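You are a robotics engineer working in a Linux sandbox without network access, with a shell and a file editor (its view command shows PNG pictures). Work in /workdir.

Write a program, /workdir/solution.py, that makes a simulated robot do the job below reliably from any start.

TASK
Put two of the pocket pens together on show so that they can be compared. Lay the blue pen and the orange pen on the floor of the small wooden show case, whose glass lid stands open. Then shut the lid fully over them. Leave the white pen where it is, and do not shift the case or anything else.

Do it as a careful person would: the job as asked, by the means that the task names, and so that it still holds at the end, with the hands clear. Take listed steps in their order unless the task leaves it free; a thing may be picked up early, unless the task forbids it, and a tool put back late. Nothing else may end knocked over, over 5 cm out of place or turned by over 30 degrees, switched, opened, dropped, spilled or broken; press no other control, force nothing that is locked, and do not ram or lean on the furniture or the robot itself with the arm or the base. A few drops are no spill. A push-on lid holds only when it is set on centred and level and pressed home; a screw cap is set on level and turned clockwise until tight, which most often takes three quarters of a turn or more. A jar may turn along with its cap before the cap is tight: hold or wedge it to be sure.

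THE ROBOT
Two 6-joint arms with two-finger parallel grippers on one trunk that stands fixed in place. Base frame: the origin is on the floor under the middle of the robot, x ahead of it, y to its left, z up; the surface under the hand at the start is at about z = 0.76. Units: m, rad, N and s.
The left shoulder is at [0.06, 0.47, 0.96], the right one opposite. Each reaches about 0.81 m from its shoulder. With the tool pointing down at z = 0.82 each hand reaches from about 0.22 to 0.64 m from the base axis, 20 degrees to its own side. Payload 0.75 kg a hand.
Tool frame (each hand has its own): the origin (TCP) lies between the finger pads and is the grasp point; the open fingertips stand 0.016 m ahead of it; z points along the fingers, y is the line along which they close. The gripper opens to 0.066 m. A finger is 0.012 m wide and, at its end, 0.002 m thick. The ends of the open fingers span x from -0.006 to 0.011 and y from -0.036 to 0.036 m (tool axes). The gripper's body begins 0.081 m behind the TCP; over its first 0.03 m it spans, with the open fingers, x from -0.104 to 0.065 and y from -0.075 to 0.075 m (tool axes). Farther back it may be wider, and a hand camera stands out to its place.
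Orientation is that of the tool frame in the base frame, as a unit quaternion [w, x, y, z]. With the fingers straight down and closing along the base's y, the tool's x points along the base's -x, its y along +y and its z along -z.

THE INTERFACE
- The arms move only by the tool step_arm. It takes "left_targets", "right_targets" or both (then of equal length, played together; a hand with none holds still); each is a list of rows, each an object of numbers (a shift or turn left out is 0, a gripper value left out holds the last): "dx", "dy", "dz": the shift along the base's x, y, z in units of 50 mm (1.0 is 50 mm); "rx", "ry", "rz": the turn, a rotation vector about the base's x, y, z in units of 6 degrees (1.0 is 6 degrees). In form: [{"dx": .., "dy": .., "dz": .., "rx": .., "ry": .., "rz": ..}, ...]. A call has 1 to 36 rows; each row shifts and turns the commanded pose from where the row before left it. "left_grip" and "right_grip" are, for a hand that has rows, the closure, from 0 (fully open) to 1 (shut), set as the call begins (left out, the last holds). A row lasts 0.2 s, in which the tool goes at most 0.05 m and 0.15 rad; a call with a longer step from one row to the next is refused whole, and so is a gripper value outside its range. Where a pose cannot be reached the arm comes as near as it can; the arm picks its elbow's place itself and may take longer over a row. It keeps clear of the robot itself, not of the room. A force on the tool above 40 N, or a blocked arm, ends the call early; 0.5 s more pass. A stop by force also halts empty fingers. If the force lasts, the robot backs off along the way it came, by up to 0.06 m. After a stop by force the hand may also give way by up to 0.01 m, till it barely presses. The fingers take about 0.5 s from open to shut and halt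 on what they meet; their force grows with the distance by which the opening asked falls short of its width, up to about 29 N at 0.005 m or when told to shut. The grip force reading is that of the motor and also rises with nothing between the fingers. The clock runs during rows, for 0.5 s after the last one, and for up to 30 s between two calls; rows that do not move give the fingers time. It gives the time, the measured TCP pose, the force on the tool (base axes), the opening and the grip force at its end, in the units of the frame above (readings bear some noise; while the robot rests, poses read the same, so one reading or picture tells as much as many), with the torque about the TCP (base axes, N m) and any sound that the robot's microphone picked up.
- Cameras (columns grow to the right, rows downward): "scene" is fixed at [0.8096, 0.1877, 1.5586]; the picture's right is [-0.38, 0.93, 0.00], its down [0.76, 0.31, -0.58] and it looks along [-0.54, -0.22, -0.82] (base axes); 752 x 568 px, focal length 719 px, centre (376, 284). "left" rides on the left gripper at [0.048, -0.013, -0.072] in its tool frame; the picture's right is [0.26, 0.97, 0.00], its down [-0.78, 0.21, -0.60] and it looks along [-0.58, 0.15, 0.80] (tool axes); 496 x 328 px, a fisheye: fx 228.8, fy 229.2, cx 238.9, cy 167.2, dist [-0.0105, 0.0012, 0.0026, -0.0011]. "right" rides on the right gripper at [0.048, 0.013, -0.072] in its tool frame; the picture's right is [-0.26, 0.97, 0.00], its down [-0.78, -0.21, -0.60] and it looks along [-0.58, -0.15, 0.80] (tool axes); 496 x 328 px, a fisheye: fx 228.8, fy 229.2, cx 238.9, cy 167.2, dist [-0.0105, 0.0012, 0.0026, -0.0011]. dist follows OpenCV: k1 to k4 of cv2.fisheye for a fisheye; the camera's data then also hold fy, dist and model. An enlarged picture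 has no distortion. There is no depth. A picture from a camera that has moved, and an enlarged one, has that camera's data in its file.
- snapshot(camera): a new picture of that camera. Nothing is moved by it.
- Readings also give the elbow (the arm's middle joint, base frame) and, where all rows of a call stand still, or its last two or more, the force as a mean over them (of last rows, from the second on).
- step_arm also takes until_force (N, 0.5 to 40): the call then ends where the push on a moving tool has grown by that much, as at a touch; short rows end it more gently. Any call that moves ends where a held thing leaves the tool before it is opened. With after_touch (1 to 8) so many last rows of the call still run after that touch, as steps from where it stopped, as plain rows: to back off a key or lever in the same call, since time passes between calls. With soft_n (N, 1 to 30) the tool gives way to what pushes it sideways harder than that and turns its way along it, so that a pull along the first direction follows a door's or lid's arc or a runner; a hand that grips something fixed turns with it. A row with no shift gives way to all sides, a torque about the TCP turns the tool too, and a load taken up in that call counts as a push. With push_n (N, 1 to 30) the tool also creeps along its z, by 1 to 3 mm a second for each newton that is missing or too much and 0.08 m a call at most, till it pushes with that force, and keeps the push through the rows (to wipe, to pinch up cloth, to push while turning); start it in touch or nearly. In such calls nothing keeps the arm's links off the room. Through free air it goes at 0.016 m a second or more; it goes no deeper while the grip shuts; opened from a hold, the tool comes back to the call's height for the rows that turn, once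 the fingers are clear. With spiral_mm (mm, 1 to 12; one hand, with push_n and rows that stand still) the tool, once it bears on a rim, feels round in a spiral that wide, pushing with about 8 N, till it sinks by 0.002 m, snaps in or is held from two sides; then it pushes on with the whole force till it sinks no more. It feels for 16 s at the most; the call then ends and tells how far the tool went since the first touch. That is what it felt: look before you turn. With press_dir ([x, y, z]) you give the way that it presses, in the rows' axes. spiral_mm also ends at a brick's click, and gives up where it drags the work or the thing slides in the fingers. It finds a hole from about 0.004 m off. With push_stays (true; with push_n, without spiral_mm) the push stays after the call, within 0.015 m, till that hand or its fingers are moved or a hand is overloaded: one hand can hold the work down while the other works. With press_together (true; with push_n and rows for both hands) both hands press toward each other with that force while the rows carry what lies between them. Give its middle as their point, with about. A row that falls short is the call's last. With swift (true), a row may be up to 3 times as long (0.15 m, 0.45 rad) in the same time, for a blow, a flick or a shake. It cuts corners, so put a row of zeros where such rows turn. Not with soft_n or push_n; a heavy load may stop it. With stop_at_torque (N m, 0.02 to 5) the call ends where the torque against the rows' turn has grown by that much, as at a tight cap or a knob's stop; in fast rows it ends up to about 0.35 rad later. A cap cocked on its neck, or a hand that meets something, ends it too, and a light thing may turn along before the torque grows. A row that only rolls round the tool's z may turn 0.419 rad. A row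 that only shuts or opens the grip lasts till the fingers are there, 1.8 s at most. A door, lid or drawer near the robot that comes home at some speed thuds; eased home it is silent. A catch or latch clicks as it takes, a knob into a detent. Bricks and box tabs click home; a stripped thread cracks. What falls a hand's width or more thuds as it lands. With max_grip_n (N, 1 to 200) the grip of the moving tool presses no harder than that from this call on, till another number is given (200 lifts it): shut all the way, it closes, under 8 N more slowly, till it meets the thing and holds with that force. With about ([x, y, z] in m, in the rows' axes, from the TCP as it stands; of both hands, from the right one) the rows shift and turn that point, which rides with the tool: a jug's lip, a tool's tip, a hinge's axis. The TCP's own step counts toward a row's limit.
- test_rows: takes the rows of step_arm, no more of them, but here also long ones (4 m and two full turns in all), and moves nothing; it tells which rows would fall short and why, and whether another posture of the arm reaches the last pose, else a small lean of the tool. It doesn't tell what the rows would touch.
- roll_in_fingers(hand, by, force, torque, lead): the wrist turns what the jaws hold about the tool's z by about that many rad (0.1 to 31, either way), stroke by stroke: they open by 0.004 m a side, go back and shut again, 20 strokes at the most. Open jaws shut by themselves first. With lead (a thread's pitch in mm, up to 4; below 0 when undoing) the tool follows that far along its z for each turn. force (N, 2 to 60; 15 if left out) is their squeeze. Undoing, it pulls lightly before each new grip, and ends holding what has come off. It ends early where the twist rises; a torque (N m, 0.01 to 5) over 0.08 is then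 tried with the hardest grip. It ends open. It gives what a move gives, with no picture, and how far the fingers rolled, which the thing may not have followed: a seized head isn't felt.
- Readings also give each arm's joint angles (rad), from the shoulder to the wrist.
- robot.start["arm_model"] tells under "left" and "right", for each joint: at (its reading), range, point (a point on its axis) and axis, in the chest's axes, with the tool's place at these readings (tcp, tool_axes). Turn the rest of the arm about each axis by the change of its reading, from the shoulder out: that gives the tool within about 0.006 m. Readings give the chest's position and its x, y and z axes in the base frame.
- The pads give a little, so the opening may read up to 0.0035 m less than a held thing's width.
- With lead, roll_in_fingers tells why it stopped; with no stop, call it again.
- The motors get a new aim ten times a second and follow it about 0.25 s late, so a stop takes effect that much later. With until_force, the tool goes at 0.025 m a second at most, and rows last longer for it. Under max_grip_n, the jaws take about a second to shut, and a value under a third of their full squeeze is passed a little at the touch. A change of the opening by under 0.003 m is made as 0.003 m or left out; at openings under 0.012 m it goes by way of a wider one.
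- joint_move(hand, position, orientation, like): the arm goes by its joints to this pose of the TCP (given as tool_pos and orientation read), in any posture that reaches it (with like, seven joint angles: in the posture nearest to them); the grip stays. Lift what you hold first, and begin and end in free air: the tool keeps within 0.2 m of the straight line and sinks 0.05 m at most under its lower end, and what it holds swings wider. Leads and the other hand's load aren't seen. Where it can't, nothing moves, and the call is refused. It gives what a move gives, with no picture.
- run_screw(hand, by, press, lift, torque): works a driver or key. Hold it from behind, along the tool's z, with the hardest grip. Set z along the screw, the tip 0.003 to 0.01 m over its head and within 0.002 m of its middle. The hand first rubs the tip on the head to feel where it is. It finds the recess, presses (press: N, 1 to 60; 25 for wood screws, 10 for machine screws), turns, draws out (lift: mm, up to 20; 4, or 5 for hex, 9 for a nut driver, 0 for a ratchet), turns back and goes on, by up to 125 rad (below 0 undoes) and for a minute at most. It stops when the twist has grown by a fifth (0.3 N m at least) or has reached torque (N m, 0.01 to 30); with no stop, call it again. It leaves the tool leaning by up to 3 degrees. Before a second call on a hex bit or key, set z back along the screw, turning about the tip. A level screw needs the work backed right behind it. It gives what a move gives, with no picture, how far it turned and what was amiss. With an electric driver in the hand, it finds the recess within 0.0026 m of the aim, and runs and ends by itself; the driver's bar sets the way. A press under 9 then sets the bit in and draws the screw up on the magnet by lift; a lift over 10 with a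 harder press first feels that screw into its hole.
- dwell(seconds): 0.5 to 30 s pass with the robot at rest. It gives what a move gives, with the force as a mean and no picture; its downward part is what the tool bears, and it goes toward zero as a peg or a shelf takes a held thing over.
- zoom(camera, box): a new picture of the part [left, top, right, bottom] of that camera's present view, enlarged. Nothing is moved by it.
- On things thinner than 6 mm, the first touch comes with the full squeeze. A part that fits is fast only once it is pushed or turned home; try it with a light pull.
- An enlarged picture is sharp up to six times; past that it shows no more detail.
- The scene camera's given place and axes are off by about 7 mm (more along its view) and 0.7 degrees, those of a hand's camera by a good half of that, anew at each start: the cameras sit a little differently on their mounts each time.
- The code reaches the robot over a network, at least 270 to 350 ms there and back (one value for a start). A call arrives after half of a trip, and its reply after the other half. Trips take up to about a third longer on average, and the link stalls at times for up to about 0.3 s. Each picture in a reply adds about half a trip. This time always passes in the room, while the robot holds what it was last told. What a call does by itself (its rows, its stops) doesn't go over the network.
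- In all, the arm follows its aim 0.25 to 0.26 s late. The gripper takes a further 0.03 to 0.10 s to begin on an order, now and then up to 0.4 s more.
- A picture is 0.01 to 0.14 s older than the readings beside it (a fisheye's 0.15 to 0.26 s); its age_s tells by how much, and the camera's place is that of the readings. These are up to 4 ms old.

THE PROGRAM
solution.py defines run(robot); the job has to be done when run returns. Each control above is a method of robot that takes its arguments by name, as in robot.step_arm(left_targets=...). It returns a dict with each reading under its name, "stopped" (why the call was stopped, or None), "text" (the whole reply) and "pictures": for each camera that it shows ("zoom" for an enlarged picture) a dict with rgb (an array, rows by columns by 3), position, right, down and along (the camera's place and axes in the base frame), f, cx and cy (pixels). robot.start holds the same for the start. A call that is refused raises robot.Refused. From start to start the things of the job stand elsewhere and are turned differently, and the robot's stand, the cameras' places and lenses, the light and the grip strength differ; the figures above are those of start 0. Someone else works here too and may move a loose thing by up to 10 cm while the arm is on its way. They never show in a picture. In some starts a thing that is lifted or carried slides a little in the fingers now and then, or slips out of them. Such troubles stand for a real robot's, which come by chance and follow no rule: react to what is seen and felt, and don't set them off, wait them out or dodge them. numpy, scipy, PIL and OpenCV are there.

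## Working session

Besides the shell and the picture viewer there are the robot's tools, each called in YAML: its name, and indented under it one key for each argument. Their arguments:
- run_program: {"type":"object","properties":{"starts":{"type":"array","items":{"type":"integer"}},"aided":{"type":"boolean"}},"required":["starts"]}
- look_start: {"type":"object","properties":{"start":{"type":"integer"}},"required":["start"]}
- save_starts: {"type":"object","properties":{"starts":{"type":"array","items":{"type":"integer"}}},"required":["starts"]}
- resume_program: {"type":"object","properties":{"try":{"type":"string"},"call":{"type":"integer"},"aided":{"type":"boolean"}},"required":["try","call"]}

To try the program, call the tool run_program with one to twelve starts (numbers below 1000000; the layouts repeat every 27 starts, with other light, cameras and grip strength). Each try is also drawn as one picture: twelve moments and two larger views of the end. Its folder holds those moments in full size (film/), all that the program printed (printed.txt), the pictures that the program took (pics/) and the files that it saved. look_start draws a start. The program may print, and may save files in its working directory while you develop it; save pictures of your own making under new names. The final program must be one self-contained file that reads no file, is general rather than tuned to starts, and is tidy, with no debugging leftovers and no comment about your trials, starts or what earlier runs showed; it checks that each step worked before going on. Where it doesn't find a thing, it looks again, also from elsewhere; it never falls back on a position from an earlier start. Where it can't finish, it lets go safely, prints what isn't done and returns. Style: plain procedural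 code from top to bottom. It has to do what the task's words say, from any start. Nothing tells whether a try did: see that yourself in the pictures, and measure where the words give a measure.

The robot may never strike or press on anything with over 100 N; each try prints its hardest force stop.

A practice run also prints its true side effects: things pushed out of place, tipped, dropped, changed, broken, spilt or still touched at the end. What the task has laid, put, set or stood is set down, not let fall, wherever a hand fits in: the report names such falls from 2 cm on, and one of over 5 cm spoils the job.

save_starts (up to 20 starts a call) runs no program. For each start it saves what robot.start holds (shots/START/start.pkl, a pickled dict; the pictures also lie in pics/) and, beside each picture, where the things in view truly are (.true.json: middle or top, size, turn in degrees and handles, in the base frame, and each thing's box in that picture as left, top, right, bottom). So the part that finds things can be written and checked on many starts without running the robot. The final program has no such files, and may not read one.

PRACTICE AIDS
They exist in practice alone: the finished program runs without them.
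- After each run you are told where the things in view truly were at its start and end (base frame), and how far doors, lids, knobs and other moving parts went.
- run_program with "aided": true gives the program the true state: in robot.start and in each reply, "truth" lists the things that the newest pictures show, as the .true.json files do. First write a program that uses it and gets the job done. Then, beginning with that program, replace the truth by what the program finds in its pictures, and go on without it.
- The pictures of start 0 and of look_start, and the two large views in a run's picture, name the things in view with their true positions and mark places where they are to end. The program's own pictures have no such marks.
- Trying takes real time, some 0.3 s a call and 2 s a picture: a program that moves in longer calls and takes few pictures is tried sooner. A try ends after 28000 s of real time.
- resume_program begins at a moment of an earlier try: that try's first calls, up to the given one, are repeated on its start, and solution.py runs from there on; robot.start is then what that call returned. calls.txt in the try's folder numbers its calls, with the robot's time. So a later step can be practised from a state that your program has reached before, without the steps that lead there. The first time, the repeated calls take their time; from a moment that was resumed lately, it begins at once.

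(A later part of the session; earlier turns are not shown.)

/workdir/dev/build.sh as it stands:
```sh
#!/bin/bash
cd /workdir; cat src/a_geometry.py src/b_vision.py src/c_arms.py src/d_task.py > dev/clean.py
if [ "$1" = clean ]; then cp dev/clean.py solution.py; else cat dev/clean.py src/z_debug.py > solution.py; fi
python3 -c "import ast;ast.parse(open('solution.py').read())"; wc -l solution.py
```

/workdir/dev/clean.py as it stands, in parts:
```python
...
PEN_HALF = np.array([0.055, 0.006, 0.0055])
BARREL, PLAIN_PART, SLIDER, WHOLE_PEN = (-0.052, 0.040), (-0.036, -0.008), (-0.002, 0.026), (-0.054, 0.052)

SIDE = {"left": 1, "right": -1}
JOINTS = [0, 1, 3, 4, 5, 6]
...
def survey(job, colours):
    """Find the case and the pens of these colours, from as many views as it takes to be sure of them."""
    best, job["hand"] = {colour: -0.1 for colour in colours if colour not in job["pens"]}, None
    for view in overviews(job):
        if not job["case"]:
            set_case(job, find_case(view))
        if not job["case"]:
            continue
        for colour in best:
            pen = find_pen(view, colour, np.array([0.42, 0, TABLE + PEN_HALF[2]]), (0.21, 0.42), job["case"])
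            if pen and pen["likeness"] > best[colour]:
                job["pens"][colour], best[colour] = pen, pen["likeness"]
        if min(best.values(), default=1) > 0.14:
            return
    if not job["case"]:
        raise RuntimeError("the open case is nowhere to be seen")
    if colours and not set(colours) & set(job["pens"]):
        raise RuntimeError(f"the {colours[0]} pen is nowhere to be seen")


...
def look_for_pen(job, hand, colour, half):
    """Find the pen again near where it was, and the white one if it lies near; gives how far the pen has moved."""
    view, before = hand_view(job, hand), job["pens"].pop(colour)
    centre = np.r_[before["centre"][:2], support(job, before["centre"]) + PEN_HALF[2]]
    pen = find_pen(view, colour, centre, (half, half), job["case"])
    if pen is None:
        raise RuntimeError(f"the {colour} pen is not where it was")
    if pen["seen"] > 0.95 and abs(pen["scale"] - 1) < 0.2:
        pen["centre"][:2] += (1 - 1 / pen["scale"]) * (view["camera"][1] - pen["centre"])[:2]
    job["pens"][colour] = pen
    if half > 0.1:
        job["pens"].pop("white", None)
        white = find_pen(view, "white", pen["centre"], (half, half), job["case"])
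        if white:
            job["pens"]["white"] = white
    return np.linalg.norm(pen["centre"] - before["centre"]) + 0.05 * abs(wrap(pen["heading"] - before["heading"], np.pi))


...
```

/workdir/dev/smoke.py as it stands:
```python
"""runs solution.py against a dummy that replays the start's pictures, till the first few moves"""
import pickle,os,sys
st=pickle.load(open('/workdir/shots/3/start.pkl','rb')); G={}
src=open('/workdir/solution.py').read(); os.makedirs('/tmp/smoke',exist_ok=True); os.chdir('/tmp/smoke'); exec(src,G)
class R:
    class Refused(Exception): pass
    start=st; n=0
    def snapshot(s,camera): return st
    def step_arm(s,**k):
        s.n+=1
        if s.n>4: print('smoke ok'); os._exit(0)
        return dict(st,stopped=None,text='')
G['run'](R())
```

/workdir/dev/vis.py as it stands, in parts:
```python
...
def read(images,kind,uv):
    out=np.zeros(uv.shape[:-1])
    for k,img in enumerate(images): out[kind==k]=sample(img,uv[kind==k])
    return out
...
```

```bash
cd /workdir && python3 - <<'E'
import sys; sys.path.insert(0,'dev'); from ed import *
sub('g','''(-0.054, 0.052)
''','''(-0.054, 0.052)
PLAUSIBLE, SURE = -0.1, 0.14
''')
for k in 'cd':
    s=open({'c':'src/c_arms.py','d':'src/d_task.py'}[k]).read()
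    if '{colour: -0.1 for' in s:
        sub(k,'{colour: -0.1 for','{colour: PLAUSIBLE for'); sub(k,'default=1) > 0.14','default=1) > SURE')
sub('d','''    if pen is None:
        raise RuntimeError(f"the {colour} pen is not where it was")''','''    if pen is None or pen["likeness"] < (SURE if np.linalg.norm(pen["centre"] - centre) > 0.04 else PLAUSIBLE):
        raise RuntimeError(f"the {colour} pen is not where it was")''')
E
dev/build.sh && diff /tmp/clean_v1.py dev/clean.py; python3 dev/mkmove.py 1,far,70,70,50 9,far,90,40,-50 14,far,90,30,90 5,far,-20,-60,30 && python3 -u dev/smoke.py 2>&1 | tail -3
```

```text
1236 solution.py
27a28
> PLAUSIBLE, SURE = -0.1, 0.14
733c734
<     best, job["hand"] = {colour: -0.1 for colour in colours if colour not in job["pens"]}, None
---
>     best, job["hand"] = {colour: PLAUSIBLE for colour in colours if colour not in job["pens"]}, None
743c744
<         if min(best.values(), default=1) > 0.14:
---
>         if min(best.values(), default=1) > SURE:
906c907
<     if pen is None:
---
>     if pen is None or pen["likeness"] < (SURE if np.linalg.norm(pen["centre"] - centre) > 0.04 else PLAUSIBLE):
smoke ok
```

run_program:
  starts: [1,9,14,5]
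  aided: true

```text
start 1: the program ran to its end; ended at 218 s after 112 calls; force stops 0; side effects: none; picture: runs/021_start1/film.png
truly, at the start (base frame, m): blue slider pen middle [0.353, 0.219, 0.765], turned 60.0 degrees; show case floor top [0.33, 0.061, 0.766], turned -90.0 degrees; orange slider pen middle [0.37, -0.157, 0.765], turned 27.0 degrees; show case lid middle [0.401, 0.061, 0.843], turned to 100.0 degrees (shut 0.0, open 100.0); blue pen thumb slider middle [0.358, 0.228, 0.772], slid to 0.0 (shut 0.0, open 0.008); white pen thumb slider middle [0.338, 0.301, 0.772], slid to 0.0 (shut 0.0, open 0.008); white slider pen middle [0.328, 0.301, 0.765], turned 0.0 degrees; orange pen thumb slider middle [0.379, -0.152, 0.772], slid to 0.0 (shut 0.0, open 0.008); show case middle [0.33, 0.061, 0.773], turned -90.0 degrees; carabiner gate middle [0.506, -0.18, 0.767], turned to -0.0 degrees (shut 0.0, open 32.0); capsule cap middle [0.52, -0.247, 0.802], turned -90.0 degrees; steel carabiner middle [0.519, -0.179, 0.767], turned -82.0 degrees; pill capsule middle [0.52, -0.247, 0.782], turned -90.0 degrees; striped linen tea towel middle [0.691, 0.2, 0.761], its own corners [[0.481, 0.505, 0.761], [0.484, -0.095, 0.761], [0.907, -0.099, 0.761], [0.904, 0.501, 0.762]], 100% lying open; yellow fob light middle [0.517, -0.289, 0.768], turned -29.0 degrees; felt tray middle [0.565, -0.232, 0.768], turned -90.0 degrees
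truly, at the end (base frame, m): blue slider pen middle [0.314, 0.059, 0.771], turned 90.0 degrees; show case floor top [0.33, 0.061, 0.766], turned -90.0 degrees; orange slider pen middle [0.364, 0.057, 0.771], turned 89.0 degrees; show case lid middle [0.329, 0.061, 0.79], turned to -0.0 degrees (shut 0.0, open 100.0); white pen thumb slider middle [0.338, 0.301, 0.772], slid to 0.0 (shut 0.0, open 0.008); white slider pen middle [0.328, 0.301, 0.765], turned 0.0 degrees; capsule cap middle [0.52, -0.247, 0.802], turned -90.0 degrees; yellow fob light middle [0.517, -0.289, 0.768], turned -29.0 degrees; pill capsule middle [0.52, -0.247, 0.782], turned -90.0 degrees; test pad middle [0.562, -0.418, 0.764], turned -93.0 degrees; carabiner gate middle [0.506, -0.18, 0.767], turned to -0.0 degrees (shut 0.0, open 32.0); steel carabiner middle [0.519, -0.179, 0.767], turned -82.0 degrees; felt tray middle [0.565, -0.232, 0.768], turned -90.0 degrees; brass whistle middle [0.59, -0.3, 0.769], turned -6.0 degrees; blue pen thumb slider middle [0.314, 0.069, 0.778], slid to 0.0 (shut 0.0, open 0.008); orange pen thumb slider middle [0.364, 0.068, 0.778], slid to 0.0 (shut 0.0, open 0.008)
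truly, parts that move: show case lid turns from 0 (shut) to 100 (open) degrees: 100 at the start, -0 to 100 on the way, -0 at the end; blue pen thumb slider slides from 0 (shut) to 8 (open) mm: 0 at the start, 0 to 0 on the way, 0 at the end; white pen thumb slider slides from 0 (shut) to 8 (open) mm: 0 at the start, 0 to 0 on the way, 0 at the end; orange pen thumb slider slides from 0 (shut) to 8 (open) mm: 0 at the start, 0 to 0 on the way, 0 at the end; carabiner gate turns from 0 (shut) to 32 (open) degrees: -0 at the start, -0 to -0 on the way, -0 at the end; tare key slides from 0 (shut) to 2 (open) mm: -0 at the start, -0 to -0 on the way, -0 at the end; turntable key slides from 0 (shut) to 2 (open) mm: -0 at the start, -0 to -0 on the way, -0 at the end; fob light button slides from 0 (shut) to 2 (open) mm: -0 at the start, -0 to -0 on the way, -0 at the end
Trying again: the blue pen is not where it was
Trying again: the orange pen is not where it was
Both pens lie in the case and its lid is shut.

start 9: the program ran to its end; ended at 197 s after 102 calls; force stops 0; side effects: none; picture: runs/021_start9/film.png
truly, at the start (base frame, m): blue slider pen middle [0.36, 0.206, 0.765], turned -68.0 degrees; show case floor top [0.38, 0.066, 0.766], turned -90.0 degrees; orange slider pen middle [0.353, -0.148, 0.765], turned 49.0 degrees; show case lid middle [0.451, 0.066, 0.843], turned to 100.0 degrees (shut 0.0, open 100.0); orange pen thumb slider middle [0.359, -0.14, 0.772], slid to 0.0 (shut 0.0, open 0.008); blue pen thumb slider middle [0.364, 0.196, 0.772], slid to 0.0 (shut 0.0, open 0.008); show case middle [0.38, 0.066, 0.773], turned -90.0 degrees; white pen thumb slider middle [0.388, 0.306, 0.772], slid to 0.0 (shut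 0.0, open 0.008); white slider pen middle [0.378, 0.306, 0.765], turned 0.0 degrees; carabiner gate middle [0.556, -0.23, 0.767], turned to -0.0 degrees (shut 0.0, open 32.0); steel carabiner middle [0.569, -0.229, 0.767], turned -82.0 degrees; capsule cap middle [0.57, -0.297, 0.802], turned -90.0 degrees; pill capsule middle [0.57, -0.297, 0.782], turned -90.0 degrees; felt tray middle [0.615, -0.282, 0.768], turned -90.0 degrees; yellow fob light middle [0.567, -0.339, 0.768], turned -29.0 degrees; fob light button middle [0.576, -0.344, 0.773], slid to -0.0 (shut 0.0, open 0.002)
truly, at the end (base frame, m): blue slider pen middle [0.357, 0.067, 0.771], turned -90.0 degrees; show case floor top [0.38, 0.066, 0.766], turned -90.0 degrees; orange slider pen middle [0.409, 0.07, 0.771], turned 88.0 degrees; show case lid middle [0.379, 0.066, 0.79], turned to -0.0 degrees (shut 0.0, open 100.0); white pen thumb slider middle [0.388, 0.306, 0.772], slid to 0.0 (shut 0.0, open 0.008); white slider pen middle [0.378, 0.306, 0.765], turned 0.0 degrees; capsule cap middle [0.57, -0.297, 0.802], turned -90.0 degrees; pill capsule middle [0.57, -0.297, 0.782], turned -90.0 degrees; yellow fob light middle [0.567, -0.339, 0.768], turned -29.0 degrees; orange pen thumb slider middle [0.409, 0.08, 0.778], slid to 0.0 (shut 0.0, open 0.008); steel carabiner middle [0.569, -0.229, 0.767], turned -82.0 degrees; test pad middle [0.612, -0.468, 0.764], turned -93.0 degrees; blue pen thumb slider middle [0.357, 0.056, 0.778], slid to 0.0 (shut 0.0, open 0.008); show case middle [0.38, 0.066, 0.773], turned -90.0 degrees; felt tray middle [0.615, -0.282, 0.768], turned -90.0 degrees; brass whistle middle [0.64, -0.35, 0.769], turned -6.0 degrees
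truly, parts that move: show case lid turns from 0 (shut) to 100 (open) degrees: 100 at the start, -0 to 100 on the way, -0 at the end; orange pen thumb slider slides from 0 (shut) to 8 (open) mm: 0 at the start, 0 to 0 on the way, 0 at the end; blue pen thumb slider slides from 0 (shut) to 8 (open) mm: 0 at the start, 0 to 0 on the way, 0 at the end; white pen thumb slider slides from 0 (shut) to 8 (open) mm: 0 at the start, 0 to 0 on the way, 0 at the end; carabiner gate turns from 0 (shut) to 32 (open) degrees: -0 at the start, -0 to -0 on the way, -0 at the end; fob light button slides from 0 (shut) to 2 (open) mm: -0 at the start, -0 to -0 on the way, -0 at the end; turntable platter turns from 0 (shut) to 360 (open) degrees: -0 at the start, -0 to -0 on the way, -0 at the end
Both pens lie in the case and its lid is shut.

start 14: the program ran to its end; ended at 190 s after 95 calls; force stops 0; side effects: none; picture: runs/021_start14/film.png
truly, at the start (base frame, m): blue slider pen middle [0.33, 0.184, 0.765], turned 160.0 degrees; show case floor top [0.434, 0.05, 0.766], turned -90.0 degrees; orange slider pen middle [0.314, -0.095, 0.765], turned -5.0 degrees; show case lid middle [0.505, 0.05, 0.843], turned to 100.0 degrees (shut 0.0, open 100.0); orange pen thumb slider middle [0.324, -0.096, 0.772], slid to 0.0 (shut 0.0, open 0.008); blue pen thumb slider middle [0.32, 0.188, 0.772], slid to 0.0 (shut 0.0, open 0.008); show case middle [0.434, 0.05, 0.773], turned -90.0 degrees; white pen thumb slider middle [0.442, 0.29, 0.772], slid to 0.0 (shut 0.0, open 0.008); white slider pen middle [0.432, 0.29, 0.765], turned 0.0 degrees; carabiner gate middle [0.556, -0.33, 0.767], turned to -0.0 degrees (shut 0.0, open 32.0); steel carabiner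 middle [0.569, -0.329, 0.767], turned -82.0 degrees
truly, at the end (base frame, m): blue slider pen middle [0.415, 0.049, 0.771], turned 89.0 degrees; show case floor top [0.434, 0.05, 0.766], turned -90.0 degrees; orange slider pen middle [0.457, 0.05, 0.771], turned 90.0 degrees; show case lid middle [0.433, 0.05, 0.79], turned to -0.0 degrees (shut 0.0, open 100.0); white pen thumb slider middle [0.442, 0.29, 0.772], slid to 0.0 (shut 0.0, open 0.008); white slider pen middle [0.432, 0.29, 0.765], turned 0.0 degrees; capsule cap middle [0.57, -0.397, 0.802], turned -90.0 degrees; pill capsule middle [0.57, -0.397, 0.782], turned -90.0 degrees; carabiner gate middle [0.556, -0.33, 0.767], turned to -0.0 degrees (shut 0.0, open 32.0); steel carabiner middle [0.569, -0.329, 0.767], turned -82.0 degrees; yellow fob light middle [0.567, -0.439, 0.768], turned -29.0 degrees; felt tray middle [0.615, -0.382, 0.768], turned -90.0 degrees; blue pen thumb slider middle [0.415, 0.059, 0.778], slid to 0.0 (shut 0.0, open 0.008); orange pen thumb slider middle [0.457, 0.061, 0.778], slid to 0.0 (shut 0.0, open 0.008); brass whistle middle [0.64, -0.45, 0.769], turned -6.0 degrees; show case middle [0.434, 0.05, 0.773], turned -90.0 degrees
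truly, parts that move: show case lid turns from 0 (shut) to 100 (open) degrees: 100 at the start, -0 to 100 on the way, -0 at the end; orange pen thumb slider slides from 0 (shut) to 8 (open) mm: 0 at the start, 0 to 0 on the way, 0 at the end; blue pen thumb slider slides from 0 (shut) to 8 (open) mm: 0 at the start, 0 to 0 on the way, 0 at the end; white pen thumb slider slides from 0 (shut) to 8 (open) mm: 0 at the start, 0 to 0 on the way, 0 at the end; carabiner gate turns from 0 (shut) to 32 (open) degrees: -0 at the start, -0 to -0 on the way, -0 at the end; fob light button slides from 0 (shut) to 2 (open) mm: -0 at the start, -0 to -0 on the way, -0 at the end; tare key slides from 0 (shut) to 2 (open) mm: -0 at the start, -0 to -0 on the way, -0 at the end; scale power key slides from 0 (shut) to 2 (open) mm: -0 at the start, -0 to -0 on the way, -0 at the end
Both pens lie in the case and its lid is shut.

start 5: the program ran to its end; ended at 167 s after 89 calls; force stops 0; side effects: none; picture: runs/021_start5/film.png
truly, at the start (base frame, m): blue slider pen middle [0.48, 0.142, 0.765], turned -114.0 degrees; show case floor top [0.38, -0.051, 0.766], turned -90.0 degrees; orange slider pen middle [0.345, -0.189, 0.765], turned -34.0 degrees; show case lid middle [0.451, -0.051, 0.843], turned to 100.0 degrees (shut 0.0, open 100.0); orange pen thumb slider middle [0.354, -0.195, 0.772], slid to 0.0 (shut 0.0, open 0.008); white pen thumb slider middle [0.388, 0.189, 0.772], slid to 0.0 (shut 0.0, open 0.008); white slider pen middle [0.378, 0.189, 0.765], turned 0.0 degrees; blue pen thumb slider middle [0.476, 0.132, 0.772], slid to 0.0 (shut 0.0, open 0.008); show case middle [0.38, -0.051, 0.773], turned -90.0 degrees; carabiner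 gate middle [0.556, -0.38, 0.767], turned to -0.0 degrees (shut 0.0, open 32.0); capsule cap middle [0.57, -0.447, 0.802], turned -90.0 degrees; steel carabiner middle [0.569, -0.379, 0.767], turned -82.0 degrees; pill capsule middle [0.57, -0.447, 0.782], turned -90.0 degrees; felt tray middle [0.615, -0.432, 0.768], turned -90.0 degrees; yellow fob light middle [0.567, -0.489, 0.768], turned -29.0 degrees; fob light button middle [0.576, -0.494, 0.773], slid to -0.0 (shut 0.0, open 0.002)
truly, at the end (base frame, m): blue slider pen middle [0.361, -0.054, 0.771], turned -92.0 degrees; show case floor top [0.379, -0.051, 0.766], turned -90.0 degrees; orange slider pen middle [0.405, -0.056, 0.771], turned -90.0 degrees; show case lid middle [0.378, -0.051, 0.79], turned to -0.0 degrees (shut 0.0, open 100.0); white pen thumb slider middle [0.388, 0.189, 0.772], slid to 0.0 (shut 0.0, open 0.008); white slider pen middle [0.378, 0.189, 0.765], turned 0.0 degrees; capsule cap middle [0.57, -0.447, 0.802], turned -90.0 degrees; carabiner gate middle [0.556, -0.38, 0.767], turned to -0.0 degrees (shut 0.0, open 32.0); pill capsule middle [0.57, -0.447, 0.782], turned -90.0 degrees; steel carabiner middle [0.569, -0.379, 0.767], turned -82.0 degrees; yellow fob light middle [0.567, -0.489, 0.768], turned -29.0 degrees; felt tray middle [0.615, -0.432, 0.768], turned -90.0 degrees; blue pen thumb slider middle [0.36, -0.064, 0.778], slid to 0.0 (shut 0.0, open 0.008); orange pen thumb slider middle [0.405, -0.066, 0.778], slid to 0.0 (shut 0.0, open 0.008); show case middle [0.379, -0.051, 0.773], turned -90.0 degrees; brass whistle middle [0.64, -0.5, 0.769], turned -6.0 degrees
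truly, parts that move: show case lid turns from 0 (shut) to 100 (open) degrees: 100 at the start, -0 to 100 on the way, -0 at the end; orange pen thumb slider slides from 0 (shut) to 8 (open) mm: 0 at the start, 0 to 0 on the way, 0 at the end; white pen thumb slider slides from 0 (shut) to 8 (open) mm: 0 at the start, 0 to 0 on the way, 0 at the end; blue pen thumb slider slides from 0 (shut) to 8 (open) mm: 0 at the start, 0 to 0 on the way, 0 at the end; carabiner gate turns from 0 (shut) to 32 (open) degrees: -0 at the start, -0 to -0 on the way, -0 at the end; fob light button slides from 0 (shut) to 2 (open) mm: -0 at the start, -0 to -0 on the way, -0 at the end; tare key slides from 0 (shut) to 2 (open) mm: -0 at the start, -0 to -0 on the way, -0 at the end
Both pens lie in the case and its lid is shut.
```

```bash
cd /workdir && dev/build.sh clean && cp solution.py /tmp/clean_v2.py && python3 -u dev/smoke.py 2>&1 | tail -1; grep -n -i -E "truth|open\(|pickle|debug|trial|earlier|TODO" solution.py; python3 -m pyflakes solution.py 2>&1 | head; awk '{ if (length($0)>m) m=length($0) } END {print "longest line", m}' solution.py
```

```text
1162 solution.py
smoke ok
python3.13: No module named pyflakes
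longest line 128
```

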